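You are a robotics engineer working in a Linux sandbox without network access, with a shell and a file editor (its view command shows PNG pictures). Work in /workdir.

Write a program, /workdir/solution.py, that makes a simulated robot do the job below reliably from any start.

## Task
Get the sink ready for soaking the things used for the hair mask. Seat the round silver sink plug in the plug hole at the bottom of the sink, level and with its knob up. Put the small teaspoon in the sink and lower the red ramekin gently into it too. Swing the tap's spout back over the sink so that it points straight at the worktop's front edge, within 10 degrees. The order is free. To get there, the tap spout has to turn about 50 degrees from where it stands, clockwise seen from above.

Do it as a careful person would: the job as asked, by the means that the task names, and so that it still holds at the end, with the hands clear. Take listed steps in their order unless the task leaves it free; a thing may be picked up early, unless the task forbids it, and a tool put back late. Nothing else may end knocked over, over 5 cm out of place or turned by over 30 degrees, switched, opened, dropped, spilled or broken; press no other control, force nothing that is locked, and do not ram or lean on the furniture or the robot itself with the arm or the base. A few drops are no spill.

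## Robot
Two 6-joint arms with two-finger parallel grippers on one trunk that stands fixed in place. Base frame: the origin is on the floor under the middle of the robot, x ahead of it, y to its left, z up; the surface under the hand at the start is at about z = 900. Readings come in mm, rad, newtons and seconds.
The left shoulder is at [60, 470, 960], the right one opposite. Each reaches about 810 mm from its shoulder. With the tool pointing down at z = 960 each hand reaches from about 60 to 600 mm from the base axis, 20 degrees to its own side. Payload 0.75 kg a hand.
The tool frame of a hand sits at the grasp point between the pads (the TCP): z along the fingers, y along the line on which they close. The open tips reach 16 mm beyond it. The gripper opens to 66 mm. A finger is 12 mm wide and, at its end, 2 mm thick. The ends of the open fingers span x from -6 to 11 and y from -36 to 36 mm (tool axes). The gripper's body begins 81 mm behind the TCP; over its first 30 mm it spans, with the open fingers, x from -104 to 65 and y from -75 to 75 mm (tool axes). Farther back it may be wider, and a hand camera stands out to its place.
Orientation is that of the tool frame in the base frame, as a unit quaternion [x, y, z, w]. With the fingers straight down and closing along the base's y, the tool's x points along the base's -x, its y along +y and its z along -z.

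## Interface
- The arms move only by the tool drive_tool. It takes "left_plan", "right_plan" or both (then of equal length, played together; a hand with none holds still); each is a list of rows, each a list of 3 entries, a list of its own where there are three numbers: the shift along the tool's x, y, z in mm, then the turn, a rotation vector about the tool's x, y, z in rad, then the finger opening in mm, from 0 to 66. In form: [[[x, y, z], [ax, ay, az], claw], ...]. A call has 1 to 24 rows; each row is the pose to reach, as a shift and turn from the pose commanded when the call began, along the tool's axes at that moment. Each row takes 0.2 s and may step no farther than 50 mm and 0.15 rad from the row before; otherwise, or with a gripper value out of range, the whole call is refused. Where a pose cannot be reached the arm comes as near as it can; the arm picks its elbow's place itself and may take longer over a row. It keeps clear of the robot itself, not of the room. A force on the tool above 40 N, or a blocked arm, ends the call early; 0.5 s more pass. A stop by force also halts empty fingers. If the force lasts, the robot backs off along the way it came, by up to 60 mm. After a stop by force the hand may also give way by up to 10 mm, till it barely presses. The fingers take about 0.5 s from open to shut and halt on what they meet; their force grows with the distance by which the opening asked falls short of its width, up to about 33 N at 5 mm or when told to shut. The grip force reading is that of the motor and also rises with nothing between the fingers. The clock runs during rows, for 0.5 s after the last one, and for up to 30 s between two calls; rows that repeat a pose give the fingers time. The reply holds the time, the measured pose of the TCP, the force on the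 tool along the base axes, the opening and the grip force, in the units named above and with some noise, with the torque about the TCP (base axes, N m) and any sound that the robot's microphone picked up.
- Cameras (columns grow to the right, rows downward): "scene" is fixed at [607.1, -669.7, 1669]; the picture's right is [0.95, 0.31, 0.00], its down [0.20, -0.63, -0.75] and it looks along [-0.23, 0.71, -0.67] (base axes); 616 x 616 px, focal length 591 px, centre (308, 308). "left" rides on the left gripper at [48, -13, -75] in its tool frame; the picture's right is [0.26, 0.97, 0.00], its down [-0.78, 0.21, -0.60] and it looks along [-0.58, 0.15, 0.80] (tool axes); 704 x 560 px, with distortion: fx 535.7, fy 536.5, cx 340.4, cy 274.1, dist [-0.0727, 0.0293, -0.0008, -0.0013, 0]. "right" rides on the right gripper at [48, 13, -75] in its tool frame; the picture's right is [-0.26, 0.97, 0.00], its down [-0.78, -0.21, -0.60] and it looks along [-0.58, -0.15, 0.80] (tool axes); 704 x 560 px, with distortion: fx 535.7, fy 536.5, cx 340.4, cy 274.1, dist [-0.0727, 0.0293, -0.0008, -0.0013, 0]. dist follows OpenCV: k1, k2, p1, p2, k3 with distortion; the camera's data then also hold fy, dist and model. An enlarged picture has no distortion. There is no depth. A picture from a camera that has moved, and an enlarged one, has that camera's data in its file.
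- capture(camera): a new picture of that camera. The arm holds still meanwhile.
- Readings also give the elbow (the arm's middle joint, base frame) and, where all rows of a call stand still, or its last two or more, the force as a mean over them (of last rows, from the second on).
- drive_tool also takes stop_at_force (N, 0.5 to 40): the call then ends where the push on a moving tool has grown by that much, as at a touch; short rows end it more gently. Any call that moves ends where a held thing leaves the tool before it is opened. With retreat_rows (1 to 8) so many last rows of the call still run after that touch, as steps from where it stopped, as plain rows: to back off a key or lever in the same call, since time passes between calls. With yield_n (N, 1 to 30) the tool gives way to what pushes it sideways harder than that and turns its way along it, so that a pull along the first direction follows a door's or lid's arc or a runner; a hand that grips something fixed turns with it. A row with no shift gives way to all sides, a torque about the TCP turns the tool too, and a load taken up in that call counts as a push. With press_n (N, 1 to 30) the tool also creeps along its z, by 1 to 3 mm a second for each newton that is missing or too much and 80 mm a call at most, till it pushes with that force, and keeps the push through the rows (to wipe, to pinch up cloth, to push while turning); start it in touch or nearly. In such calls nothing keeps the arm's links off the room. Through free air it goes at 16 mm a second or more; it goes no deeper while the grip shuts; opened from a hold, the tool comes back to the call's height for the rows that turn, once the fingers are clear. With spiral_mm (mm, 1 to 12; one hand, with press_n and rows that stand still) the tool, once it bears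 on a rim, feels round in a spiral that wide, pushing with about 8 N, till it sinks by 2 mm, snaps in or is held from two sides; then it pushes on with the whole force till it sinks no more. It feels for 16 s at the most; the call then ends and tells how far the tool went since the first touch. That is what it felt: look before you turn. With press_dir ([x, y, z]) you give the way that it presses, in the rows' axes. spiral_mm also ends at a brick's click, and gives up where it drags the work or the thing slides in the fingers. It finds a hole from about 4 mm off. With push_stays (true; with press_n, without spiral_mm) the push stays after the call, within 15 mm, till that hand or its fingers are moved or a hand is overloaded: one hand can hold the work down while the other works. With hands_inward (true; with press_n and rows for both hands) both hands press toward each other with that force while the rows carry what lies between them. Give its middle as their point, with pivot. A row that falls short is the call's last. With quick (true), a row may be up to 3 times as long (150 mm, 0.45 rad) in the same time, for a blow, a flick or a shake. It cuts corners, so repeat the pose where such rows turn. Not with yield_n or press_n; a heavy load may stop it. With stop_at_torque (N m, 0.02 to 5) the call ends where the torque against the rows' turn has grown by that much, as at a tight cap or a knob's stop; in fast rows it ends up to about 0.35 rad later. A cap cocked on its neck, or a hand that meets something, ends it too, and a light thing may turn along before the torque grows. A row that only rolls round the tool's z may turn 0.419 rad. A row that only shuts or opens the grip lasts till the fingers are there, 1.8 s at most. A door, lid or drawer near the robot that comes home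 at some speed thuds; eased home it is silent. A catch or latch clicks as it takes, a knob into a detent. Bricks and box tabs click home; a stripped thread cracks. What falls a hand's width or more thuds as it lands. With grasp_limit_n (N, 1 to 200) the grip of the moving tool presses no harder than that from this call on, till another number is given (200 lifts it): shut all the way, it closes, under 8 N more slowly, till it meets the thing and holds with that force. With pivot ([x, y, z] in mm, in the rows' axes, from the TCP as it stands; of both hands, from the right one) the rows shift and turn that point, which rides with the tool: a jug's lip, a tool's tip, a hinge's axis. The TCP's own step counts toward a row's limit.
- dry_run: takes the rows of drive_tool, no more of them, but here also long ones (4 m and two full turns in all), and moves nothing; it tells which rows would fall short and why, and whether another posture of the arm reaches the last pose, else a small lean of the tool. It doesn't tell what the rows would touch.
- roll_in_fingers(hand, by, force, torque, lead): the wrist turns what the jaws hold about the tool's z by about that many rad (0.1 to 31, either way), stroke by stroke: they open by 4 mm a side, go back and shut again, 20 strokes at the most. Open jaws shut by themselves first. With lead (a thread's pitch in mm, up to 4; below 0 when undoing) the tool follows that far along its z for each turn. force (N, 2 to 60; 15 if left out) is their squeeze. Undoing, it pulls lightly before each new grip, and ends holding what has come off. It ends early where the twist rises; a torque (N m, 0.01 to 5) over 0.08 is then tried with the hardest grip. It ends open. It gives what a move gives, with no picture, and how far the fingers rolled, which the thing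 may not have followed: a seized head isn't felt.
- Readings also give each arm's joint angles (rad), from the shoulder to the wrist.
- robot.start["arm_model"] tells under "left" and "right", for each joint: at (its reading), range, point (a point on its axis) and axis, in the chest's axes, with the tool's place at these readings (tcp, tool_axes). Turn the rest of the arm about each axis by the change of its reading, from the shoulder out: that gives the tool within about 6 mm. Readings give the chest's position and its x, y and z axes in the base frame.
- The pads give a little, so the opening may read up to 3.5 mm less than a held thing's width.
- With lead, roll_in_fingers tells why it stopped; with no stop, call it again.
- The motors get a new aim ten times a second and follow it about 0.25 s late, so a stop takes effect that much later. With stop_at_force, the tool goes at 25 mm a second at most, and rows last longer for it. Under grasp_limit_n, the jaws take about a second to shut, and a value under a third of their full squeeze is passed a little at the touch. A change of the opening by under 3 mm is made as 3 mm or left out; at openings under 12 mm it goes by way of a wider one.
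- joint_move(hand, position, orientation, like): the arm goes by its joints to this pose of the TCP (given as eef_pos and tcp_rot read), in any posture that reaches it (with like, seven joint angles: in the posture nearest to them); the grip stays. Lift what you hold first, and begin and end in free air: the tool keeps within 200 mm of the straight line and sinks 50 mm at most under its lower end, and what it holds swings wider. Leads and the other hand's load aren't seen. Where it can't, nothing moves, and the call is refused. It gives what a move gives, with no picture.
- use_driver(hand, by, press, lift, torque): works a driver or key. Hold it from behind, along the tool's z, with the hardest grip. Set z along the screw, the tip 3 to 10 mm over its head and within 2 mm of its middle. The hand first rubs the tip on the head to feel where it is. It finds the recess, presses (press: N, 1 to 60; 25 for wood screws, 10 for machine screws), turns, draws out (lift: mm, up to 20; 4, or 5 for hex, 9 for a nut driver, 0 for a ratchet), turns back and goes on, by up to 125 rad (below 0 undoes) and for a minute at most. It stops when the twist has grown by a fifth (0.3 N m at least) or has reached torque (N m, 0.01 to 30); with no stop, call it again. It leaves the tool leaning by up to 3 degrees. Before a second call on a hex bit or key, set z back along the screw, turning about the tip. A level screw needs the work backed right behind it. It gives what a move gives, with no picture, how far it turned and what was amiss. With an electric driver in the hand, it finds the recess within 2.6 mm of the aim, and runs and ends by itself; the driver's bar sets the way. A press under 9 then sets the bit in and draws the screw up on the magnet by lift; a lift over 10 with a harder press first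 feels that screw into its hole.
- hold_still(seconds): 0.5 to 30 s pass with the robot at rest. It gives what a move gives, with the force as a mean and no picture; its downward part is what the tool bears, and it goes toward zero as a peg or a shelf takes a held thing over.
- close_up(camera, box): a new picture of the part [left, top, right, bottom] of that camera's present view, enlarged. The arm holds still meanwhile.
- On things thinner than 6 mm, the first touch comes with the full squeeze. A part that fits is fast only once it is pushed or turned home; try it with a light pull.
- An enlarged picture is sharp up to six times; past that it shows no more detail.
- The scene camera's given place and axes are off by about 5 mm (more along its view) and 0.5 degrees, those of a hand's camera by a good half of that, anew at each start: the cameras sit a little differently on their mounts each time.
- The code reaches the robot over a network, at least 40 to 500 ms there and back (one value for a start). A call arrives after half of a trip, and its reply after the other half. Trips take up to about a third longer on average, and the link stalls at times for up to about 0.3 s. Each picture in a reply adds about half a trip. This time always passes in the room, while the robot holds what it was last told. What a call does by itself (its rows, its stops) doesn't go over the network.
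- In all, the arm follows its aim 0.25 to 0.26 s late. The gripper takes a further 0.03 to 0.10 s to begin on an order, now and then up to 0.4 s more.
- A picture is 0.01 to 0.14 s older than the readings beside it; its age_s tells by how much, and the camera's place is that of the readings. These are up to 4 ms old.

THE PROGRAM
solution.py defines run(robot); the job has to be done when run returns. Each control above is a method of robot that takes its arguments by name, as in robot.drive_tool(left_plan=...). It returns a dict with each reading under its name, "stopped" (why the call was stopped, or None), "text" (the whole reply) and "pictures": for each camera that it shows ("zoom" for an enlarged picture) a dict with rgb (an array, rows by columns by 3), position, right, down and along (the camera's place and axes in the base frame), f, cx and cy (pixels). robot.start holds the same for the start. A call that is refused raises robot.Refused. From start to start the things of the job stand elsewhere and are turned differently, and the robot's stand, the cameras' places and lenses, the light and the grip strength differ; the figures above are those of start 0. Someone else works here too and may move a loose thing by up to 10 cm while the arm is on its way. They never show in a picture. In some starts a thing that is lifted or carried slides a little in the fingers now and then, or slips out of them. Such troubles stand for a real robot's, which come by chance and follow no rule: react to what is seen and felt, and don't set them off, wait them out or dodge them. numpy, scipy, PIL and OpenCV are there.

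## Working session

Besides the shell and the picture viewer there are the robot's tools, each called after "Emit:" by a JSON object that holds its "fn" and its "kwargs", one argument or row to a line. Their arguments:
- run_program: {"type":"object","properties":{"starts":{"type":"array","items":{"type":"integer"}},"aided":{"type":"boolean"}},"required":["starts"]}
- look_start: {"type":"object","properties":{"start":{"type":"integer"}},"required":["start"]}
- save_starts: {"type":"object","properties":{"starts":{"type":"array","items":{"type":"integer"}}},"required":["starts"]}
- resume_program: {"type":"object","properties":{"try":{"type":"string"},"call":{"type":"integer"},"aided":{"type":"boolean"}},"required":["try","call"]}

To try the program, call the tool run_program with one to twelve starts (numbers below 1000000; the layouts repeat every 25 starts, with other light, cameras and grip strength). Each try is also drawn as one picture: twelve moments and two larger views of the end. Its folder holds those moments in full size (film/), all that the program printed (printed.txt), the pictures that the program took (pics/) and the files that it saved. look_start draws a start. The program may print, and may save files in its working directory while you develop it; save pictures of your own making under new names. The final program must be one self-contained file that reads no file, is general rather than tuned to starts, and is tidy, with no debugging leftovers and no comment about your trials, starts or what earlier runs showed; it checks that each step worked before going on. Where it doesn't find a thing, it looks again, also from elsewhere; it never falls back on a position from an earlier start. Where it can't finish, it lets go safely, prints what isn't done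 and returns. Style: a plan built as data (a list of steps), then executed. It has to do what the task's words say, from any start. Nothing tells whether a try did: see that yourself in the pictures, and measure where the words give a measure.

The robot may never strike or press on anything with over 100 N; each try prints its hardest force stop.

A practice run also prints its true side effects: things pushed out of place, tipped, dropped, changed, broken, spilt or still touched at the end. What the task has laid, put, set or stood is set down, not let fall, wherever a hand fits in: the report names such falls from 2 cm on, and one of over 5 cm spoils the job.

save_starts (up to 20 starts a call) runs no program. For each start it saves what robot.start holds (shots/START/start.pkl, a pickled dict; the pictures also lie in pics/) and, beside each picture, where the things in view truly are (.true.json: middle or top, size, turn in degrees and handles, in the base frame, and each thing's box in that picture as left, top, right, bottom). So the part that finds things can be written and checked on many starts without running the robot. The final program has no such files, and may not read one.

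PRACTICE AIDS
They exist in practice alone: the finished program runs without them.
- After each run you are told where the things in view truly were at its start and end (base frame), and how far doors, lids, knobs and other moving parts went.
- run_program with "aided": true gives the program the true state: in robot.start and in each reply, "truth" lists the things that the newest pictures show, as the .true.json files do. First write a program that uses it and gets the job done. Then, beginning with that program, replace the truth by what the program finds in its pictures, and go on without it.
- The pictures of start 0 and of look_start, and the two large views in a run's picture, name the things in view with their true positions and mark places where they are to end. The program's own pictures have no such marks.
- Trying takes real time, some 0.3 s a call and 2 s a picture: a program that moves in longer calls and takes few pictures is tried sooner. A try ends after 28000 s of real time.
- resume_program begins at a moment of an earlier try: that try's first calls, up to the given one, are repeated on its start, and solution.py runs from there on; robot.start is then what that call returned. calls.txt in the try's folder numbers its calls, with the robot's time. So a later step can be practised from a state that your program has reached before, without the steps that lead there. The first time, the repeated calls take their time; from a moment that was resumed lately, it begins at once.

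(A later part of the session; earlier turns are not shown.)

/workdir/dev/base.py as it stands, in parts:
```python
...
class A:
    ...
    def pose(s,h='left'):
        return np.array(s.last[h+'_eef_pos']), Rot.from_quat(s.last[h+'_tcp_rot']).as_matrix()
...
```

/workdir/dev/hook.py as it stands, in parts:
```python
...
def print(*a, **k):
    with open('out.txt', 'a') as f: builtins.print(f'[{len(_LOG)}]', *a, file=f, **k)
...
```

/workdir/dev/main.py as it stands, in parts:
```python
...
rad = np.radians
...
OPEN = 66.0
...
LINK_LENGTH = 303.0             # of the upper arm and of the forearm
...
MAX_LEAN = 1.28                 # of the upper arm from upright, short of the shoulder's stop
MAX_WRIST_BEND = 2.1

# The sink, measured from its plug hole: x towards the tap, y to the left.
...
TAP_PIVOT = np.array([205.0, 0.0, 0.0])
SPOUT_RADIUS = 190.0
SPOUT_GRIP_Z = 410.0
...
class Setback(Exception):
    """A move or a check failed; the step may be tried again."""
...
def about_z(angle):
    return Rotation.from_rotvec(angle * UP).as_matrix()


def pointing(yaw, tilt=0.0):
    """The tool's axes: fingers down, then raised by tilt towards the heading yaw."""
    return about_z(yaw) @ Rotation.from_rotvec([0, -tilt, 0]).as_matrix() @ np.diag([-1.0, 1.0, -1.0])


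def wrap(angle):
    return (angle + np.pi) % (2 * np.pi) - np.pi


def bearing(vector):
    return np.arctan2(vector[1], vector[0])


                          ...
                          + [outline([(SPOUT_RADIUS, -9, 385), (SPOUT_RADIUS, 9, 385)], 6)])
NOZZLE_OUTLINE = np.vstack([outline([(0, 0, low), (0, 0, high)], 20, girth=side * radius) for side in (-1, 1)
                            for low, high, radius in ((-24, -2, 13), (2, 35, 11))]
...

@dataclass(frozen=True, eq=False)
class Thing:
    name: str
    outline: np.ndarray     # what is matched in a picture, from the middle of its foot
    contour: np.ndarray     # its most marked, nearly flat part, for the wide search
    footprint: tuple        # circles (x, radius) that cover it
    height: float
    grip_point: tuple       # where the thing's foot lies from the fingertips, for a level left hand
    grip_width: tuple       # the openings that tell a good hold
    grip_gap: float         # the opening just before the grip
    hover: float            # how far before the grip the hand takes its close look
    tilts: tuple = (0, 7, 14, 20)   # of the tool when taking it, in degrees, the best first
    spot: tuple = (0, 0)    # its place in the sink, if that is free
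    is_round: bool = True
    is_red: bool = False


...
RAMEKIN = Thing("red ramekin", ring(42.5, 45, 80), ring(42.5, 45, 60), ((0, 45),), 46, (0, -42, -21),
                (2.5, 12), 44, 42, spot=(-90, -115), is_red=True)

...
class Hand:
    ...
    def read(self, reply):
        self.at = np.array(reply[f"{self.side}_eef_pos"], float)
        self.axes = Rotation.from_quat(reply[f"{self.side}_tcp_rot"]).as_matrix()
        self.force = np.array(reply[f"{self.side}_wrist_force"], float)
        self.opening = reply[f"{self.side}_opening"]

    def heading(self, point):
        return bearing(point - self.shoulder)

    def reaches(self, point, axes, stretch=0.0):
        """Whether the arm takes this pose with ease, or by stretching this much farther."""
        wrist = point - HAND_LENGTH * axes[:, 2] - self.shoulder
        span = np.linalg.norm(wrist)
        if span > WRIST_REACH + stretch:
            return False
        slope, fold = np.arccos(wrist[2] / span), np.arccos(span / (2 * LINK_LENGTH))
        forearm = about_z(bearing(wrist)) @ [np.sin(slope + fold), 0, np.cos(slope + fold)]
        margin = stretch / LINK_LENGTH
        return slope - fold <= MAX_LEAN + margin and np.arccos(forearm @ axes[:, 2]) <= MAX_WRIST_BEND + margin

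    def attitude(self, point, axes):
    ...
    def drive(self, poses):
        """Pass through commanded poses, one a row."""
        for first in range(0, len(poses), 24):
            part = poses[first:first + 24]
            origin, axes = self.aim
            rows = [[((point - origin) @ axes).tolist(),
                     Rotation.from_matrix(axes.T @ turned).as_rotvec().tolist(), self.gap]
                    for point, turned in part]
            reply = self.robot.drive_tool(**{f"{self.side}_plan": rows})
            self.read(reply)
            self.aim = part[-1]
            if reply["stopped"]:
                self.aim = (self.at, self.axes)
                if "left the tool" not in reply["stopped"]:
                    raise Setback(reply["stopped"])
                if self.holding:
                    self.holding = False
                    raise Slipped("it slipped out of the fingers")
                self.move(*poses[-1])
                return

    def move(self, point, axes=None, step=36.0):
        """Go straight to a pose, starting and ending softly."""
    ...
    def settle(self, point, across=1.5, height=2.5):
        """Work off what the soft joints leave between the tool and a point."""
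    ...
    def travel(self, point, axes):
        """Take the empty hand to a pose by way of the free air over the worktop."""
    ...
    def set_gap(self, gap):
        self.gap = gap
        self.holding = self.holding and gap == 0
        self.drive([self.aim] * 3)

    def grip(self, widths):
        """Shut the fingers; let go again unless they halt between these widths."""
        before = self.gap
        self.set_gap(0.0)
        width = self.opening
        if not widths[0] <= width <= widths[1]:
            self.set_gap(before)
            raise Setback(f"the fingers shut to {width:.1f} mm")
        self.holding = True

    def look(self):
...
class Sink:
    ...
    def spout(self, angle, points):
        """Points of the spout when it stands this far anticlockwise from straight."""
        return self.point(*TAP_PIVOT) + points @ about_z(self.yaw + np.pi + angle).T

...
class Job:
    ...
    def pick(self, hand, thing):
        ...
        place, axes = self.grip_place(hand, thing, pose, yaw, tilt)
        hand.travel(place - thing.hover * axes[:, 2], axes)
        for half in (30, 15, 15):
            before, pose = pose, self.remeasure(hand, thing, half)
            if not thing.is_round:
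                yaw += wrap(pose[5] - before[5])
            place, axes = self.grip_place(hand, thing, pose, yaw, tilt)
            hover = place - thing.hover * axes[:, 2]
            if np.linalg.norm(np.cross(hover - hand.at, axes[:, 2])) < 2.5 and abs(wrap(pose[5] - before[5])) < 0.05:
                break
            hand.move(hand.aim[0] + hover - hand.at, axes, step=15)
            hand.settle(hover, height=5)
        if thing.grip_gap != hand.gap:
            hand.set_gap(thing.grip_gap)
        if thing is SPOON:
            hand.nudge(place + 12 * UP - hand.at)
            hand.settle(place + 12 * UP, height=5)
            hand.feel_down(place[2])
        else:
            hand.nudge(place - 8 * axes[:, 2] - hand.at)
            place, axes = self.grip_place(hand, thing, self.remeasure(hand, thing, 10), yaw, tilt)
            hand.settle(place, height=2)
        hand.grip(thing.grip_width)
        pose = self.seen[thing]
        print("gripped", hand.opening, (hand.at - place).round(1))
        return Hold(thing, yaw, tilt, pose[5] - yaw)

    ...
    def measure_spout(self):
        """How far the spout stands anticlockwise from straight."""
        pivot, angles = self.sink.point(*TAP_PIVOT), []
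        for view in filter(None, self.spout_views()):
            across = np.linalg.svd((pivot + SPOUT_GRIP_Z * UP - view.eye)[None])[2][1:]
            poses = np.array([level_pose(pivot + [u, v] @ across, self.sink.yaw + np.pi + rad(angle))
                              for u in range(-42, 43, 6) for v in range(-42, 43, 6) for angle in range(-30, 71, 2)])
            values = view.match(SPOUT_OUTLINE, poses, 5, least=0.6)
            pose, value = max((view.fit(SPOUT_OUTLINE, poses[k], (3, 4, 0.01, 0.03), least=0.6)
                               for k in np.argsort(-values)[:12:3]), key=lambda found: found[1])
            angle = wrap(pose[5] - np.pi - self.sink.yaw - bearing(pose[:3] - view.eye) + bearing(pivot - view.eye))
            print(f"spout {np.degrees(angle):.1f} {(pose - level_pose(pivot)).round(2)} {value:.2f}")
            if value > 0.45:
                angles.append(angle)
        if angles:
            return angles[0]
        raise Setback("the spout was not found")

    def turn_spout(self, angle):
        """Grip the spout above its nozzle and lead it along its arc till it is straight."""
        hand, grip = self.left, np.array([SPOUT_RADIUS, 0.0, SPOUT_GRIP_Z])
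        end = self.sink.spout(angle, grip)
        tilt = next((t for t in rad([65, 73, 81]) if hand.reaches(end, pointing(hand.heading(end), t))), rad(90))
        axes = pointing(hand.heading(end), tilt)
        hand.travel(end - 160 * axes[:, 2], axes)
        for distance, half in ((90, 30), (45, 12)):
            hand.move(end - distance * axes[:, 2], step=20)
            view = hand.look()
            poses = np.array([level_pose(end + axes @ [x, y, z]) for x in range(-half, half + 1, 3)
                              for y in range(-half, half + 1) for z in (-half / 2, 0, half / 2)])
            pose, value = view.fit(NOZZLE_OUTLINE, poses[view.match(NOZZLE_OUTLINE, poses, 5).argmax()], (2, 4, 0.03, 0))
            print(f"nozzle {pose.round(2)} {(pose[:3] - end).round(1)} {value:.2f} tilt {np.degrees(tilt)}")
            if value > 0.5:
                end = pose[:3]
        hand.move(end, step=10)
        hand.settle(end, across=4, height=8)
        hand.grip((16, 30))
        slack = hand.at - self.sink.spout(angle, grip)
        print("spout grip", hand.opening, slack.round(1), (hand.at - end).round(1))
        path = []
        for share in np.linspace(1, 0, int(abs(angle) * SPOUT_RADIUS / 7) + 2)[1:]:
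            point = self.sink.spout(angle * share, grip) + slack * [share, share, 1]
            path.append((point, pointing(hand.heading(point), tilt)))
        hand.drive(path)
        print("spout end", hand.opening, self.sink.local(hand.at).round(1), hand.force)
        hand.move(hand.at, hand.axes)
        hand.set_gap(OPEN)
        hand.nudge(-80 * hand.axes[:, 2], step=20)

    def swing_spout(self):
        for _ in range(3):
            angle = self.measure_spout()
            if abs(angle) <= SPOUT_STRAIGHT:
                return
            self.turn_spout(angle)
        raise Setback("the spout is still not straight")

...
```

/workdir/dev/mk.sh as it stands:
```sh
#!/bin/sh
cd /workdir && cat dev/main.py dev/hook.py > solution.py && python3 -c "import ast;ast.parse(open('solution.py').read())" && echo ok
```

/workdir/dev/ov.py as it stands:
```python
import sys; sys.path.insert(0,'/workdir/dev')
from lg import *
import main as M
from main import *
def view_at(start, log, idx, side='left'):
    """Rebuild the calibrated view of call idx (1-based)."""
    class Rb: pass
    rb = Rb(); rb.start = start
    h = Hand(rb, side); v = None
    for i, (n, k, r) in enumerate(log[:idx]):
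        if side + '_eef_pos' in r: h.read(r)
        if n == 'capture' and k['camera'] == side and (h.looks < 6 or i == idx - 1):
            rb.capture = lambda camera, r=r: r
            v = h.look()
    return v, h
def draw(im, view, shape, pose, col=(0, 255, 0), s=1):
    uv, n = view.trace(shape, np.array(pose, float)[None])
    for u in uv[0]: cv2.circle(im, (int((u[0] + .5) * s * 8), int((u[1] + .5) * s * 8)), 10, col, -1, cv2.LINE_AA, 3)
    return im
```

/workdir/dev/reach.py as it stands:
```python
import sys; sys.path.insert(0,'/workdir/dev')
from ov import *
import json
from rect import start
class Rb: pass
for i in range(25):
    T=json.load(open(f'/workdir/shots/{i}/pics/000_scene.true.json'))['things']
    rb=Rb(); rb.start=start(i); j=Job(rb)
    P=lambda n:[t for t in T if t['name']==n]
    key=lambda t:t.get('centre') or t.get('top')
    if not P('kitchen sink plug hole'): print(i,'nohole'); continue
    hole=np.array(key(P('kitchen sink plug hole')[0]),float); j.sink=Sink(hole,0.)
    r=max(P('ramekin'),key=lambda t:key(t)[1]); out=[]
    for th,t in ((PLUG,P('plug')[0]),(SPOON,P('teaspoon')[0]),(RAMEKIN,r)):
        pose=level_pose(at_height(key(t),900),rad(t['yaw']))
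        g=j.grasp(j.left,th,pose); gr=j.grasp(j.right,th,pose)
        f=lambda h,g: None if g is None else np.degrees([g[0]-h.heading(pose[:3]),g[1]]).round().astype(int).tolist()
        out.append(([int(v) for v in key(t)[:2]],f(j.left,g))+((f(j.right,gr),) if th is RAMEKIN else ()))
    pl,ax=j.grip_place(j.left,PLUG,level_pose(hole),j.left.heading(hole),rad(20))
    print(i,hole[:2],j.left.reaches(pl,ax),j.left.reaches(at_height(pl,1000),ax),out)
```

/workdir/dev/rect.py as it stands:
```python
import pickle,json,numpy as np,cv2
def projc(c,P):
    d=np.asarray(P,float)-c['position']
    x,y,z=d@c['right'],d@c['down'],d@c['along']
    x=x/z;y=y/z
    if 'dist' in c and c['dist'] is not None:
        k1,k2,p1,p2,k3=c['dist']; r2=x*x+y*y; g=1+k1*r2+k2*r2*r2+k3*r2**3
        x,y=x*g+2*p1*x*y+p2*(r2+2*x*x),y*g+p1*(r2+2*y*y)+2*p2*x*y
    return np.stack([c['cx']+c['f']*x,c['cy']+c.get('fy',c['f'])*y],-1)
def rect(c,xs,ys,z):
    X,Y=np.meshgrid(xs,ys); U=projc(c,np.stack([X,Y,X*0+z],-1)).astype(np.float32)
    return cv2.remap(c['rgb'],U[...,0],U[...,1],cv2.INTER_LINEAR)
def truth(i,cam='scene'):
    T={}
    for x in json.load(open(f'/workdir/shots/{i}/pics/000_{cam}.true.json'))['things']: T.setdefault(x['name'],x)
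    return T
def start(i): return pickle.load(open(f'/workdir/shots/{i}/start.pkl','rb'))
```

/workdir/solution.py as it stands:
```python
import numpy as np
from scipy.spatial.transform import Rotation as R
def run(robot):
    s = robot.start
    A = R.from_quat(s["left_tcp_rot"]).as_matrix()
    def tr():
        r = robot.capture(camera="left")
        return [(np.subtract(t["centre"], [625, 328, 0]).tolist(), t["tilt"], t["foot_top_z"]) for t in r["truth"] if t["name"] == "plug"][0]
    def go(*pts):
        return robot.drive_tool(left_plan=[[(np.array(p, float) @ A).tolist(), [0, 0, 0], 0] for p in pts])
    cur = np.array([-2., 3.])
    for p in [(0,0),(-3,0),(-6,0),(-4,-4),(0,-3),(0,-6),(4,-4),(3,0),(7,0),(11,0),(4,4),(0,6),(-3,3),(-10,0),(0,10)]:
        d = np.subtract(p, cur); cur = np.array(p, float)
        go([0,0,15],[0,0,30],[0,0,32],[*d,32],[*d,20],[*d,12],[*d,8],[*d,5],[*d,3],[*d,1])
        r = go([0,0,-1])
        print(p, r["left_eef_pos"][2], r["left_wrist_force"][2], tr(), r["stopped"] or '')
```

```bash
cd /workdir
grep -n "tap" dev/aided1.py | head -20; for r in 005_start0 006_start3 006_start13 006_start18 006_start19; do echo $r; ls runs/$r/*.txt; grep -i -A12 "tap2" runs/$r/out.txt runs/$r/printed.txt 2>/dev/null | cut -c1-200 | head -16; done
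```

```text
30:    hole=np.array(a.tr('tap spout')['pivot'])-[205,0,262]; piv=hole+[205,0,0]
73:    a.go([piv[0]-340,piv[1],1120],orient(-10,60)); a.cap('left','tap0')
75:    a.go(tip(50)-R[:,2]*100,R); a.cap('left','tap1')
76:    a.to(tip(50)-R[:,2]*40,R); a.cap('left','tap2')
77:    a.to(tip(50),R,step=10); a.cap('left','tap3'); a.by([0,0,0],op=0,hold=4); a.say('grip')
79:        a.go(tip(d),orient(az(tip(d)),65),step=8); a.say(f'tap{d}')
80:        if d%25==0: a.now('tap spout')
81:    a.by([0,0,0],op=66,hold=3); R=a.cmd['left'][1]; a.by(-R[:,2]*60); a.cap('left','tap4')
82:    a.go([piv[0]-340,piv[1],1120],orient(-10,60)); a.cap('left','tap5'); a.now('tap spout')
005_start0
runs/005_start0/calls.txt
runs/005_start0/printed.txt
runs/005_start0/printed.txt:tap25 cmd [ 607.8  197.7 1140. ] lag [ 1.9  0.1 -0.5] [-0.13 -0.35 -0.62] F [18.7, -7.9, 11.6] op 19.7 33.2 None 256.8
runs/005_start0/printed.txt- now [([708.0, 247.0, 1172.0], None, 23.1)]
runs/005_start0/printed.txt:tap20 cmd [ 601.5  213.  1140. ] lag [ 3.   1.  -0.9] [-0.09 -0.6  -0.49] F [17.5, -8.1, 6.3] op 19.4 33.3 None 259.3
runs/005_start0/printed.txt-tap15 cmd [ 596.5  228.8 1140. ] lag [ 3.7  2.  -0.6] [-0.14 -0.66 -0.3 ] F [21.6, -7.4, 10.3] op 19.4 32.9 None 260.9
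runs/005_start0/printed.txt-tap10 cmd [ 592.9  245.  1140. ] lag [ 4.3  2.  -0.8] [ 0.03 -0.5  -0.28] F [22.8, -7.7, 10.8] op 19.4 32.7 None 262.6
runs/005_start0/printed.txt-tap5 cmd [ 590.7  261.4 1140. ] lag [ 4.7  2.  -1.1] [-0.26 -0.68 -0.23] F [25.2, -6.5, 10.2] op 19.4 32.8 None 264.2
runs/005_start0/printed.txt-tap0 cmd [ 590.  278. 1140.] lag [ 4.3 -0.9 -1. ] [-0.01 -0.6  -0.39] F [24.0, -8.9, 7.7] op 19.7 33.4 None 265.9
runs/005_start0/printed.txt- now [([702.0, 280.0, 1172.0], None, -1.2)]
runs/005_start0/printed.txt-tap-5 cmd [ 590.7  294.6 1140. ] lag [ 3.7 -1.3 -1. ] [-0.08 -0.82 -0.65] F [26.3, -8.8, 10.9] op 20.1 32.5 None 268.1
runs/005_start0/printed.txt- now [([703.0, 286.0, 1172.0], None, -6.0)]
006_start3
runs/006_start3/calls.txt
runs/006_start3/out.txt
runs/006_start3/printed.txt
runs/006_start3/out.txt:tap25 cmd [ 657.8  247.7 1140. ] lag [ 1.3 -0.9 -1.4] [ 0.17 -0.31  0.32] F [24.8, -7.1, 9.7] op 18.9 33.2 None 213.6
runs/006_start3/out.txt- now [([758.0, 298.0, 1172.0], None, 23.0)]
runs/006_start3/out.txt:tap20 cmd [ 651.5  263.  1140. ] lag [ 2.2  1.8 -1.3] [-0.06 -0.66  0.35] F [27.0, -7.1, 11.0] op 18.6 32.7 None 215.2
runs/006_start3/out.txt-tap15 cmd [ 646.5  278.8 1140. ] lag [ 3.3  2.5 -1.4] [ 0.09 -0.56  0.44] F [28.8, -7.0, 10.4] op 18.5 32.8 None 216.5
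runs/006_start3/out.txt-tap10 cmd [ 642.9  295.  1140. ] lag [ 3.2  1.7 -1.4] [-0.04 -0.58  0.38] F [31.4, -6.1, 10.5] op 18.8 33.0 None 217.9
runs/006_start3/out.txt-tap5 cmd [ 640.7  311.4 1140. ] lag [ 3.1 -0.5 -1.8] [ 0.13 -0.47 -0.  ] F [30.3, -8.6, 9.2] op 19.0 32.6 None 219.2
runs/006_start3/out.txt-tap0 cmd [ 640.  328. 1140.] lag [ 2.6 -3.3 -1.7] [ 0.17 -0.41 -0.27] F [30.4, -6.4, 9.1] op 19.2 33.1 None 220.5
runs/006_start3/out.txt- now [([752.0, 328.0, 1172.0], None, -0.3)]
runs/006_start3/out.txt- now [([752.0, 329.0, 1172.0], None, -0.5)]
006_start13
runs/006_start13/calls.txt
runs/006_start13/out.txt
runs/006_start13/printed.txt
runs/006_start13/out.txt:tap25 cmd [ 607.8  147.7 1140. ] lag [3.1 2.4 1.1] [-0.96 -0.57  0.43] F [23.2, -9.8, 11.3] op 19.0 32.5 None 183.5
runs/006_start13/out.txt- now [([708.0, 198.0, 1172.0], None, 22.9)]
runs/006_start13/out.txt:tap20 cmd [ 601.5  163.  1140. ] lag [3.9 4.  1.4] [-1.04 -0.37  0.82] F [24.2, -11.1, 11.2] op 18.9 33.0 None 184.9
runs/006_start13/out.txt-tap15 cmd [ 596.5  178.8 1140. ] lag [5.7 3.6 1.4] [-1.21 -0.4   0.91] F [25.6, -11.3, 10.9] op 18.8 32.9 None 186.1
runs/006_start13/out.txt-tap10 cmd [ 592.9  195.  1140. ] lag [6.1 5.  1.1] [-1.17 -0.46  0.71] F [26.8, -10.9, 9.6] op 18.8 33.4 None 187.4
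runs/006_start13/out.txt-tap5 cmd [ 590.7  211.4 1140. ] lag [6.3 3.8 0.6] [-0.9  -0.61  0.7 ] F [30.2, -10.3, 10.3] op 18.9 32.9 None 188.6
runs/006_start13/out.txt-tap0 cmd [ 590.  228. 1140.] lag [5.9 3.9 0.9] [-0.84 -0.96  0.61] F [32.7, -11.7, 11.5] op 19.2 32.6 None 189.8
runs/006_start13/out.txt- now [([702.0, 231.0, 1172.0], None, -2.0)]
runs/006_start13/out.txt- now [([702.0, 231.0, 1172.0], None, -2.1)]
006_start18
runs/006_start18/calls.txt
runs/006_start18/out.txt
runs/006_start18/printed.txt
runs/006_start18/out.txt:tap25 cmd [ 607.8  247.7 1140. ] lag [ 4.  -2.8 -6.3] [ 0.97  0.12 -0.41] F [16.9, -6.2, 10.3] op 19.6 21.1 None 200.4
runs/006_start18/out.txt- now [([709.0, 296.0, 1172.0], None, 24.1)]
runs/006_start18/out.txt:tap20 cmd [ 601.5  263.  1140. ] lag [ 5.3 -3.8 -6.4] [ 0.88  0.53 -0.45] F [18.3, -6.3, 8.0] op 19.4 21.4 None 202.1
runs/006_start18/out.txt-tap15 cmd [ 596.5  278.8 1140. ] lag [ 5.3 -2.4 -6.6] [ 0.75  0.27 -0.57] F [16.2, -6.1, 3.9] op 19.4 20.7 None 203.4
runs/006_start18/out.txt-tap10 cmd [ 592.9  295.  1140. ] lag [ 5.4 -1.3 -7. ] [ 0.66  0.28 -0.11] F [19.4, -5.2, 7.4] op 19.6 21.1 None 204.8
runs/006_start18/out.txt-tap5 cmd [ 590.7  311.4 1140. ] lag [ 5.1 -1.6 -7.1] [ 0.53  0.53 -0.13] F [23.4, -5.7, 6.2] op 19.6 21.0 None 206.1
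runs/006_start18/out.txt-tap0 cmd [ 590.  328. 1140.] lag [ 4.6 -3.3 -7. ] [ 0.47  0.67 -0.57] F [21.2, -6.3, 8.3] op 19.7 20.9 None 207.4
runs/006_start18/out.txt- now [([702.0, 328.0, 1172.0], None, -0.3)]
runs/006_start18/out.txt- now [([702.0, 328.0, 1172.0], None, -0.4)]
006_start19
runs/006_start19/calls.txt
runs/006_start19/out.txt
runs/006_start19/printed.txt
runs/006_start19/out.txt:tap25 cmd [ 607.8  147.7 1140. ] lag [8.1 3.  0. ] [-0.5  -0.11  0.77] F [21.6, -10.7, 13.3] op 19.9 29.9 None 236.5
runs/006_start19/out.txt- now [([709.0, 195.0, 1172.0], None, 24.8)]
runs/006_start19/out.txt:tap20 cmd [ 601.5  163.  1140. ] lag [ 8.3  3.4 -0.4] [-0.44 -0.1   0.87] F [21.8, -9.2, 13.7] op 19.9 30.1 None 238.3
runs/006_start19/out.txt-tap15 cmd [ 596.5  178.8 1140. ] lag [ 8.7  2.8 -0.7] [-0.29 -0.11  0.89] F [23.2, -9.6, 12.6] op 19.6 30.3 None 239.6
runs/006_start19/out.txt-tap10 cmd [ 592.9  195.  1140. ] lag [ 8.6  2.7 -1.2] [-0.13  0.04  0.62] F [25.9, -8.0, 11.2] op 19.6 30.2 None 241.0
runs/006_start19/out.txt-tap5 cmd [ 590.7  211.4 1140. ] lag [ 8.7  1.6 -1.6] [-0.11 -0.27  0.45] F [25.1, -9.5, 13.1] op 19.9 30.5 None 242.4
runs/006_start19/out.txt-tap0 cmd [ 590.  228. 1140.] lag [ 7.7  1.  -1.9] [-0.05 -0.45  0.62] F [28.0, -10.0, 11.5] op 19.9 30.2 None 243.7
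runs/006_start19/out.txt- now [([702.0, 227.0, 1172.0], None, 0.7)]
runs/006_start19/out.txt- now [([702.0, 227.0, 1172.0], None, 0.6)]
```

```bash
cd /workdir && python3 - <<'E'
s=open('dev/main.py').read()
def rep(a,b,n=1):
    global s
    assert s.count(a)>=1,(a,s.count(a))
    if n==1: assert s.count(a)==1,(a,s.count(a))
    s=s.replace(a,b)
rep('''MAX_WRIST_BEND = 2.1
''','''WRIST_BEND = (0.25, 2.1)         # a straight wrist would flip over
''')
rep('''        forearm = about_z(bearing(wrist)) @ [np.sin(slope + fold), 0, np.cos(slope + fold)]
        margin = stretch / LINK_LENGTH
        return slope - fold <= MAX_LEAN + margin and np.arccos(forearm @ axes[:, 2]) <= MAX_WRIST_BEND + margin
''','''        bend = np.pi - np.arctan2(axes[:, 2] @ about_z(bearing(wrist))[:, 0], -axes[2, 2]) - slope - fold
        margin = stretch / LINK_LENGTH
        return slope - fold <= MAX_LEAN + margin and WRIST_BEND[0] - margin <= bend <= WRIST_BEND[1] + margin

    def facing(self, point):
        """The tool's axes for holding something upright from the side."""
        options = [pointing(self.heading(point), rad(tilt)) for tilt in range(60, 83)]
        return next((axes for axes in options if self.reaches(point, axes)), options[-1])
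''')
rep('''            if reply["stopped"]:
                self.aim = (self.at, self.axes)
                if "left the tool" not in reply["stopped"]:
                    raise Setback(reply["stopped"])
''','''            stop = reply["stopped"] or ("out of reach" in reply["text"] and "the arm fell short")
            if stop:
                self.aim = (self.at, self.axes)
                if "left the tool" not in stop:
                    raise Setback(stop)
''')
rep('''            raise Setback(f"the fingers shut to {width:.1f} mm")
        self.holding = True
''','''            raise Setback(f"the fingers shut to {width:.1f} mm")
''')
rep('''        hand.grip(thing.grip_width)
''','''        hand.grip(thing.grip_width)
        hand.holding = True
''')
a=s.index('NOZZLE_OUTLINE = '); b=s.index('\n\n@dataclass(frozen=True, eq=False)')
s=s[:a]+s[b:]
a=s.index('    def turn_spout(self, angle):'); b=s.index('    def swing_spout(self):')
s=s[:a]+'''    def turn_spout(self, angle):
        """Grip the spout above its nozzle and lead it along its arc till it is straight."""
        hand, grip = self.left, np.array([SPOUT_RADIUS, 0.0, SPOUT_GRIP_Z])
        point = self.sink.spout(angle, grip)
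        before = point - 90 * about_z(hand.heading(point))[:, 0]
        hand.travel(before, hand.facing(before))
        hand.move(point, hand.facing(point), step=14)
        hand.settle(point, across=4, height=10)
        hand.grip((12, 30))
        slack = hand.at - point
        print("spout grip", hand.opening, slack.round(1))
        for towards in np.linspace(angle, 0, int(abs(angle) / rad(6)) + 2)[1:]:
            point = self.sink.spout(towards, grip) + slack
            hand.move(point, hand.facing(point), step=8)
            print("swing", round(np.degrees(towards)), hand.opening, (hand.at - point).round(1), hand.force)
            outward = about_z(self.sink.yaw + np.pi + towards)[:, 0]
            slack += 0.8 * ((hand.at - point) @ outward) * outward      # give way to the spout's own arc
        hand.move(hand.at, hand.axes)
        hand.set_gap(OPEN)
        after = hand.at - 70 * about_z(hand.heading(hand.at))[:, 0]
        hand.move(after, hand.facing(after), step=20)

'''+s[b:]
rep('''                angles.append(angle)
        if angles:
            return angles[0]
''','''                return angle
''')
rep('''        pivot, angles = self.sink.point(*TAP_PIVOT), []''','''        pivot = self.sink.point(*TAP_PIVOT)''')
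rep('''            if np.linalg.norm(np.cross(hover - hand.at, axes[:, 2])) < 2.5 and abs(wrap(pose[5] - before[5])) < 0.05:''',
'''            if np.linalg.norm(np.cross(hover - hand.at, axes[:, 2])) < thing.leeway and abs(wrap(pose[5] - before[5])) < 0.05:''')
rep('''    tilts: tuple = (0, 7, 14, 20) ''','''    leeway: float = 2.5     # how far the fingers may be off to the side there
    tilts: tuple = (0, 7, 14, 20) ''')
rep('''44, 42, spot=(-90, -115)''','''44, 42, leeway=7, spot=(-90, -115)''')
open('dev/main.py','w').write(s)
E
dev/mk.sh; python3 dev/reach.py | cut -c1-150 | head -8
```

```text
ok
0 [575. 278.] True True [([268, 77], [0, 20]), ([290, 211], [-64, 0]), ([368, -95], None, [0, 0])]
1 [575. 278.] True True [([271, 147], [0, 20]), ([286, 443], [89, 0]), ([305, -96], [20, 20], [0, 0])]
2 [575. 278.] True True [([278, 157], [0, 20]), ([270, 277], [-86, 0]), ([342, -122], None, [0, 0])]
3 [625. 328.] True True [([314, 142], [0, 20]), ([327, 303], [-37, 0]), ([410, -19], [40, 14], [-40, 7])]
4 [575. 228.] True True [([271, 171], [0, 20]), ([265, 410], [-57, 0]), ([272, 2], [0, 0], [0, 0])]
5 [575. 278.] True True [([275, 124], [0, 20]), ([277, 263], [87, 0]), ([342, -146], None, [0, 0])]
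6 [575. 278.] True True [([258, 144], [0, 20]), ([276, 332], [-49, 0]), ([355, -57], [0, 20], [0, 0])]
7 [575. 278.] True True [([281, 131], [0, 20]), ([276, 286], [-76, 0]), ([282, -85], [20, 14], [0, 0])]
```

Emit:
{"fn": "run_program", "kwargs": {
  "starts": [0,18,28]
}}

```text
start 0: the program ran to its end; ended at 316 s after 180 calls; force stops 0; side effects: none; picture: runs/012_start0/film.png
truly, at the start (base frame, mm): plug middle [268.0, 77.0, 913.0], turned 179.0 degrees; kitchen sink plug hole top [575.0, 278.0, 730.0], turned -90.0 degrees; teaspoon middle [290.0, 211.0, 907.0], turned 68.0 degrees; sink bowl middle [547.0, 278.0, 742.0], turned -90.0 degrees; ramekin middle [368.0, -95.0, 923.0], turned 171.0 degrees; tap spout middle [730.0, 218.0, 1172.0], turned to 50.0 degrees (shut 0.0, open 60.0); dish brush middle [420.0, 625.0, 920.0], turned 2.0 degrees; ramekin middle [550.0, -375.0, 923.0], turned -90.0 degrees; silicone spatula middle [518.0, -590.0, 906.0], turned -87.0 degrees; kitchen scale tare button middle [523.0, -281.0, 919.0], slid to -0.0 (shut 0.0, open 2.0); egg bowl middle [675.0, -490.0, 934.0], turned -90.0 degrees; egg middle [680.0, -469.0, 927.0], turned 84.0 degrees; egg middle [680.0, -510.0, 928.0], turned -83.0 degrees
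truly, at the end (base frame, mm): plug middle [574.0, 277.0, 745.0], turned -140.0 degrees; kitchen sink plug hole top [575.0, 278.0, 730.0], turned -90.0 degrees; teaspoon middle [500.0, 370.0, 737.0], turned -173.0 degrees; sink bowl middle [547.0, 278.0, 742.0], turned -90.0 degrees; ramekin middle [487.0, 163.0, 753.0], turned -128.0 degrees; tap spout middle [702.0, 271.0, 1172.0], turned to 5.0 degrees (shut 0.0, open 60.0); dish brush middle [420.0, 625.0, 920.0], turned 2.0 degrees; ramekin middle [550.0, -375.0, 923.0], turned -90.0 degrees; silicone spatula middle [518.0, -590.0, 906.0], turned -87.0 degrees; kitchen scale tare button middle [523.0, -281.0, 919.0], slid to -0.0 (shut 0.0, open 2.0); egg bowl middle [675.0, -490.0, 934.0], turned -90.0 degrees; egg middle [680.0, -469.0, 927.0], turned 84.0 degrees; egg middle [680.0, -510.0, 928.0], turned -83.0 degrees; sponge middle [650.0, 615.0, 916.0]
truly, parts that move: tap spout turns from 0 (shut) to 60 (open) degrees: 50 at the start, 5 to 50 on the way, 5 at the end; kitchen scale tare button slides from 0 (shut) to 2 (open) mm: -0 at the start, -0 to -0 on the way, -0 at the end; tap lever turns from 0 (shut) to 40 (open) degrees: 0 at the start, 0 to 0 on the way, 0 at the end; kettle switch turns from 0 (shut) to 14 (open) degrees: 0 at the start, 0 to 0 on the way, 0 at the end

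start 18: the program ran to its end; ended at 226 s after 154 calls; force stops 0; side effects: none; picture: runs/012_start18/film.png
truly, at the start (base frame, mm): plug middle [294.0, 205.0, 915.0], turned -179.0 degrees; kitchen sink plug hole top [575.0, 328.0, 730.0], turned -90.0 degrees; teaspoon middle [283.0, 413.0, 907.0], turned 66.0 degrees; sink bowl middle [547.0, 328.0, 742.0], turned -90.0 degrees; ramekin middle [287.0, 9.0, 923.0], turned 59.0 degrees; tap spout middle [730.0, 268.0, 1172.0], turned to 50.0 degrees (shut 0.0, open 60.0); dish brush middle [420.0, 675.0, 920.0], turned 2.0 degrees; silicone spatula middle [518.0, -540.0, 906.0], turned -87.0 degrees; ramekin middle [550.0, -325.0, 923.0], turned -90.0 degrees; kitchen scale tare button middle [523.0, -231.0, 919.0], slid to -0.0 (shut 0.0, open 2.0); spoon middle [585.0, -645.0, 909.0], turned -82.0 degrees; egg bowl middle [675.0, -440.0, 934.0], turned -90.0 degrees; egg middle [680.0, -460.0, 928.0], turned -83.0 degrees; egg middle [680.0, -419.0, 927.0], turned 84.0 degrees
truly, at the end (base frame, mm): plug middle [574.0, 328.0, 745.0], turned -151.0 degrees; kitchen sink plug hole top [575.0, 328.0, 730.0], turned -90.0 degrees; teaspoon middle [497.0, 421.0, 737.0], turned 6.0 degrees; sink bowl middle [547.0, 328.0, 742.0], turned -90.0 degrees; ramekin middle [488.0, 214.0, 753.0], turned 128.0 degrees; tap spout middle [702.0, 329.0, 1172.0], turned to -0.5 degrees (shut 0.0, open 60.0); dish brush middle [420.0, 675.0, 920.0], turned 2.0 degrees; silicone spatula middle [518.0, -540.0, 906.0], turned -87.0 degrees; ramekin middle [550.0, -325.0, 923.0], turned -90.0 degrees; kitchen scale tare button middle [523.0, -231.0, 919.0], slid to -0.0 (shut 0.0, open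 2.0); spoon middle [585.0, -645.0, 909.0], turned -82.0 degrees; egg bowl middle [675.0, -440.0, 934.0], turned -90.0 degrees; egg middle [680.0, -460.0, 928.0], turned -83.0 degrees; egg middle [680.0, -419.0, 927.0], turned 84.0 degrees
truly, parts that move: tap spout turns from 0 (shut) to 60 (open) degrees: 50 at the start, -0.5 to 50 on the way, -0.5 at the end; kitchen scale tare button slides from 0 (shut) to 2 (open) mm: -0 at the start, -0 to -0 on the way, -0 at the end; tap lever turns from 0 (shut) to 40 (open) degrees: 0 at the start, 0 to 0 on the way, 0 at the end

start 28: the program ran to its end; ended at 241 s after 180 calls; force stops 0; side effects: none; picture: runs/012_start28/film.png
truly, at the start (base frame, mm): plug middle [314.0, 142.0, 913.0], turned -96.0 degrees; kitchen sink plug hole top [625.0, 328.0, 730.0], turned -90.0 degrees; teaspoon middle [327.0, 303.0, 907.0], turned 111.0 degrees; sink bowl middle [597.0, 328.0, 742.0], turned -90.0 degrees; ramekin middle [410.0, -19.0, 923.0], turned 149.0 degrees; tap spout middle [780.0, 268.0, 1172.0], turned to 50.0 degrees (shut 0.0, open 60.0); dish brush middle [470.0, 675.0, 920.0], turned 2.0 degrees; silicone spatula middle [568.0, -540.0, 906.0], turned -87.0 degrees; ramekin middle [600.0, -325.0, 923.0], turned -90.0 degrees; kitchen scale tare button middle [573.0, -231.0, 919.0], slid to -0.0 (shut 0.0, open 2.0)
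truly, at the end (base frame, mm): plug middle [626.0, 331.0, 745.0], turned -57.0 degrees; kitchen sink plug hole top [625.0, 328.0, 730.0], turned -90.0 degrees; teaspoon middle [545.0, 425.0, 737.0], turned -179.0 degrees; sink bowl middle [597.0, 328.0, 742.0], turned -90.0 degrees; ramekin middle [535.0, 219.0, 753.0], turned 177.0 degrees; tap spout middle [752.0, 327.0, 1172.0], turned to 1.1 degrees (shut 0.0, open 60.0); dish brush middle [470.0, 675.0, 920.0], turned 2.0 degrees; silicone spatula middle [568.0, -540.0, 906.0], turned -87.0 degrees; ramekin middle [600.0, -325.0, 923.0], turned -90.0 degrees; kitchen scale tare button middle [573.0, -231.0, 919.0], slid to -0.0 (shut 0.0, open 2.0)
truly, parts that move: tap spout turns from 0 (shut) to 60 (open) degrees: 50 at the start, 1.1 to 50 on the way, 1.1 at the end; kitchen scale tare button slides from 0 (shut) to 2 (open) mm: -0 at the start, -0 to -0 on the way, -0 at the end; tap lever turns from 0 (shut) to 40 (open) degrees: 0 at the start, 0 to 0 on the way, 0 at the end; kettle switch turns from 0 (shut) to 14 (open) degrees: 0 at the start, 0 to 0 on the way, 0 at the end
```

```bash
cd /workdir && grep -v "^\[[0-9]*\] \(near\|confirm\)" runs/012_start0/out.txt | cut -c1-150; python3 dev/lg.py 012_start18 34 56; cat > solution.py <<'E'
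import numpy as np
from scipy.spatial.transform import Rotation as R
def run(robot):
    s = robot.start
    A = R.from_quat(s["left_tcp_rot"]).as_matrix()
    def tr():
        r = robot.capture(camera="left")
        return [(np.subtract(t["centre"], [575, 328, 0]).tolist(), t["tilt"], t["foot_top_z"]) for t in r["truth"] if t["name"] == "plug"][0]
    def go(g, *pts):
        r = robot.drive_tool(left_plan=[[(np.array(p, float) @ A).tolist(), [0, 0, 0], g] for p in pts])
        print(g, pts[-1], r["left_eef_pos"], r["left_wrist_force"], tr(), r["stopped"] or '', [k for k in r if 'sound' in k or 'hear' in k])
    print(tr())
    for k in range(4): go(0, [-0.5, 0, -3])
    go(0, [0, 0, 8]); go(0, [0, 0, 8]); go(40, [0,0,0], [0,0,0], [0,0,0]); go(40, [0,0,0]); go(0, [0,0,0], [0,0,0], [0,0,0])
    for k in range(6): go(0, [0, 0, 5])
E
```

```text
[1] sink [567.47 291.87 730.6    0.01   0.     0.01] 0.70
[4] hole [575.3  276.77 730.26   0.02  -0.01  -0.  ] 0.95 [573.2 272.4 730.1]
[8] hole [575.55 276.5  730.36   0.03  -0.01  -0.  ] 0.93 [574.5 274.4 730.1]
[10] hole [575.01 276.43 730.86   0.03  -0.02  -0.  ] 0.90 [574.2 275.4 730.5]
[10] Done: find the sink and its plug hole
[12] Done: clear the scene camera's view
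[20] survey [('teaspoon', array([279.8, 222.8, 900. ,   0. ,   0. ,   1.3]), 0.74), ('plug', array([258.7,  87.6, 900. ,   0. ,   0. ,  -0. ]), 0.78),
[20] Done: look over the worktop
[22] grasp left [ 0. 20.]
[33] gripped 19.4 [-0.8  0.4 -0.8]
[38] held [ 1.11  0.12  1.81 -0.01 -0.04  0.  ] 0.72 target [574.2 275.4 730.5]
[49] set down [0.8 0.7 2.1] 19.4
[55] seat plug [576.04 277.6  731.84   0.01   0.    -0.  ] 0.92 rim [ 0.5 -1.5  0. ] 0.88
[55] Done: seat the plug in the plug hole
[58] grasp left [-68.   0.]
[76] gripped 5.1 [0.2 0.6 4.1]
[76] spot [-75.  95.   0.] 5.0 43
[95] set down [ 1.   0.1 -0.6] 5.1
[103] Done: put the teaspoon in the sink
[107] grasp right [0. 0.]
[109] Setback while trying to lower the red ramekin into the sink: the red ramekin is not where it was
[122] survey [('red ramekin', array([271.5, -84.1, 900. ,   0. ,   0. ,   0. ]), 0.95)]
[124] grasp left [ 0. 20.]
[133] gripped 4.4 [-0.5 -1.1  0.8]
[133] spot [ -90. -115.    0.] -25.0 39
[148] set down [1.5 0.6 0.9] 4.4
[154] Done: lower the red ramekin into the sink
[158] seat plug [575.91 277.59 731.9    0.     0.     0.  ] 0.91 rim [ 0.5 -1.5  0. ] 0.84
[158] Done: see that the plug is still seated
[162] spout 49.2 [-10.45   1.12  -8.01  -0.01   0.     4.02] 0.79
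[165] spout grip 22.8 [-1.3 -1.  -5.2]
[166] swing 44 22.8 [ 3.4 -2.6 -0.2] [ 20.5 -11.   12.5]
[167] swing 38 22.8 [ 2.5 -3.6 -0.3] [19.7 -9.6 14. ]
[168] swing 33 22.8 [ 1.7 -4.5 -0.6] [ 19.  -10.8  12.8]
[169] swing 27 22.8 [ 1.9 -5.3 -0.5] [18.5 -9.2 12.6]
[170] swing 22 22.8 [ 0.9 -5.8 -0.4] [ 16.2 -11.2  11.7]
[171] swing 16 22.8 [ 0.8 -6.8 -0.7] [17.4 -9.7 11.5]
[172] swing 11 22.8 [ 0.5 -8.6 -0.7] [14.  -8.2 11.7]
[173] swing 5 22.8 [-1.  -9.3 -0.8] [ 12.4 -10.5  10.9]
[174] swing 0 22.8 [ -1.5 -10.8  -0.9] [11.5 -8.4 10.4]
[180] spout 3.3 [-9.37  5.64 -9.71 -0.01  0.    3.21] 0.84
[180] Done: swing the spout straight
[180] Done: take the hands clear
[180] cpu 19
34 l 13 d [  -0.2    0.8 -186.1] g 0 | at [573.  325.8 790.3] y-16 t20 F [4 0 5] op 19.6 
35 capture {'camera': 'left'}
36 l 1 d [-1.8 -0.3  0. ] g 0 | at [570.6 325.8 788. ] y-16 t20 F [ 7 -1  3] op 19.6 
37 l 5 d [ -0.1   0.1 -16.2] g 0 | at [571.6 325.6 774. ] y-16 t20 F [ 3 -2  5] op 19.6 
38 l 1 d [-0.  0. -2.] g 0 | at [571.2 326.  772.5] y-16 t20 F [1 0 6] op 19.6 
39 l 1 d [-0.  0. -2.] g 0 | at [570.4 326.2 769. ] y-16 t20 F [-3  0  4] op 19.6 
40 l 1 d [-0.  0. -2.] g 0 | at [570.6 326.1 767.7] y-16 t20 F [-1 -1  6] op 19.6 
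41 l 1 d [-0.  0. -2.] g 0 | at [570.5 326.3 765.4] y-16 t20 F [-1  0  5] op 19.6 
42 l 1 d [-0.  0. -2.] g 0 | at [570.5 326.2 762.9] y-16 t20 F [-1  0  6] op 19.6 
43 l 1 d [-0.  0. -2.] g 0 | at [570.5 326.4 761.1] y-16 t20 F [-2  1  5] op 19.6 
44 l 1 d [-0.  0. -2.] g 0 | at [571.  326.4 760.6] y-16 t20 F [-8  3  8] op 19.6 
45 l 1 d [-0.  0. -2.] g 0 | at [571.3 326.3 760.1] y-16 t20 F [-10   4  10] op 19.6 
46 l 1 d [-0.  0. -2.] g 0 | at [571.5 326.1 759.8] y-16 t20 F [-6  2 10] op 19.6 
47 l 1 d [0.7 0.5 5.3] g 0 | at [571.5 326.1 759.7] y-16 t20 F [-3  1  4] op 19.4 
48 l 3 d [0. 0. 0.] g 41 | at [571.7 326.6 759.8] y-16 t20 F [0 1 0] op 41.5 
49 l 5 d [ 0.7 -0.3 25. ] g 41 | at [565.7 328.1 767.9] y-16 t18 F [ 9 -3 -9] op 41.5 
50 l 5 d [-8.9  2.1 30.7] g 41 | at [560.1 329.8 799.2] y-16 t18 F [15 -5 -8] op 41.5 
51 l 3 d [0. 0. 0.] g 66 | at [560.2 330.9 799.2] y-16 t18 F [ 4 -1  0] op 66.0 
52 l 5 d [-17.3   5.1   6.2] g 66 | at [541.9 334.2 813.4] y-16 t0 F [-18   5   1] op 66.0 
53 capture {'camera': 'left'}
54 l 8 d [  7.4  -2.4 175. ] g 66 | at [542.4 334.  968.7] y-16 t3 F [-2  1 -9] op 66.0 
55 l 15 d [-320.3   87.5   72.8] g 66 | at [ 227.6  425.1 1061.4] y-15 t0 F [ 9 -3  4] op 66.0 
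56 capture {'camera': 'left'}
```

Emit:
{"fn": "resume_program", "kwargs": {
  "try": "012_start18",
  "call": 46,
  "aided": true
}}

```text
start 18: the program ran to its end; ended at 82 s after 31 calls; force stops 0; side effects: units sink drain1 plug is still touched; picture: runs/013_start18/film.png
truly, at the start (base frame, mm): plug middle [294.0, 205.0, 915.0], turned -179.0 degrees; kitchen sink plug hole top [575.0, 328.0, 730.0], turned -90.0 degrees; teaspoon middle [283.0, 413.0, 907.0], turned 66.0 degrees; sink bowl middle [547.0, 328.0, 742.0], turned -90.0 degrees; ramekin middle [287.0, 9.0, 923.0], turned 59.0 degrees; tap spout middle [730.0, 268.0, 1172.0], turned to 50.0 degrees (shut 0.0, open 60.0); dish brush middle [420.0, 675.0, 920.0], turned 2.0 degrees; silicone spatula middle [518.0, -540.0, 906.0], turned -87.0 degrees; ramekin middle [550.0, -325.0, 923.0], turned -90.0 degrees; kitchen scale tare button middle [523.0, -231.0, 919.0], slid to -0.0 (shut 0.0, open 2.0); spoon middle [585.0, -645.0, 909.0], turned -82.0 degrees; egg bowl middle [675.0, -440.0, 934.0], turned -90.0 degrees; egg middle [680.0, -460.0, 928.0], turned -83.0 degrees; egg middle [680.0, -419.0, 927.0], turned 84.0 degrees
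truly, at the end (base frame, mm): plug middle [564.0, 330.0, 757.0], turned -157.0 degrees; kitchen sink plug hole top [575.0, 328.0, 730.0], turned -90.0 degrees; teaspoon middle [283.0, 413.0, 907.0], turned 66.0 degrees; sink bowl middle [547.0, 328.0, 742.0], turned -90.0 degrees; ramekin middle [287.0, 9.0, 923.0], turned 59.0 degrees; tap spout middle [730.0, 268.0, 1172.0], turned to 50.0 degrees (shut 0.0, open 60.0); tap lever middle [780.0, 268.0, 972.0], turned to 0.0 degrees (shut 0.0, open 40.0); silicone spatula middle [518.0, -540.0, 906.0], turned -87.0 degrees; ramekin middle [550.0, -325.0, 923.0], turned -90.0 degrees; sponge middle [650.0, 665.0, 916.0]; dish brush middle [420.0, 675.0, 920.0], turned 2.0 degrees; kitchen scale tare button middle [523.0, -231.0, 919.0], slid to -0.0 (shut 0.0, open 2.0); spoon middle [585.0, -645.0, 909.0], turned -82.0 degrees; egg bowl middle [675.0, -440.0, 934.0], turned -90.0 degrees; worn sponge middle [795.0, 675.0, 913.0]; egg middle [680.0, -460.0, 928.0], turned -83.0 degrees
truly, parts that move: tap spout turns from 0 (shut) to 60 (open) degrees: 50 at the start, 50 to 50 on the way, 50 at the end; kitchen scale tare button slides from 0 (shut) to 2 (open) mm: -0 at the start, -0 to -0 on the way, -0 at the end; tap lever turns from 0 (shut) to 40 (open) degrees: 0 at the start, 0 to 0 on the way, 0 at the end
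([-1.0, 0.0, 745.0], 2, [730.0, 760.0])
0 [-0.5, 0, -3] [572.7, 325.9, 759.2] [-2.3, 0.5, 10.8] ([-1.0, 0.0, 744.0], 1, [730.0, 759.0])  []
0 [-0.5, 0, -3] [573.4, 325.9, 757.9] [-0.9, 1.0, 12.5] ([0.0, 0.0, 744.0], 0, [730.0, 757.0])  []
0 [-0.5, 0, -3] [573.9, 325.9, 756.8] [-8.6, 2.4, 15.9] ([0.0, 0.0, 743.0], 0, [730.0, 757.0])  []
0 [-0.5, 0, -3] [574.7, 325.7, 755.4] [-0.1, 0.2, 15.1] ([0.0, 0.0, 743.0], 0, [730.0, 757.0])  []
0 [0, 0, 8] [574.7, 325.7, 755.3] [2.1, -0.8, 7.1] ([0.0, 0.0, 743.0], 0, [730.0, 757.0])  []
0 [0, 0, 8] [573.9, 325.7, 755.3] [15.5, -4.5, -4.5] ([-1.0, 0.0, 744.0], 0, [730.0, 757.0])  []
40 [0, 0, 0] [573.8, 326.1, 755.3] [-0.5, 0.1, 1.6] ([-1.0, 0.0, 744.0], 0, [730.0, 757.0])  []
40 [0, 0, 0] [573.8, 326.1, 755.3] [0.9, -0.3, 0.9] ([-1.0, 0.0, 744.0], 0, [730.0, 757.0])  []
0 [0, 0, 0] [573.7, 325.8, 755.3] [0.5, 0.7, 0.4] ([-1.0, 0.0, 744.0], 0, [730.0, 757.0])  []
0 [0, 0, 5] [571.0, 325.7, 755.2] [20.9, -4.9, -7.7] ([-4.0, 0.0, 744.0], 0, [730.0, 757.0])  []
0 [0, 0, 5] [566.6, 326.8, 755.3] [14.8, -4.4, -7.0] ([-8.0, 1.0, 743.0], 0, [730.0, 757.0])  []
0 [0, 0, 5] [564.0, 327.7, 755.5] [14.7, -3.6, -9.8] ([-10.0, 2.0, 744.0], 0, [730.0, 758.0])  []
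0 [0, 0, 5] [563.9, 327.7, 761.2] [15.6, -3.4, -9.5] ([-10.0, 2.0, 749.0], 0, [736.0, 763.0])  []
0 [0, 0, 5] [562.8, 327.9, 763.7] [7.6, -1.4, -9.4] ([-11.0, 2.0, 752.0], 1, [738.0, 766.0])  []
0 [0, 0, 5] [562.6, 328.1, 768.9] [8.1, -2.6, -9.3] ([-11.0, 2.0, 757.0], 1, [743.0, 771.0])  []
```

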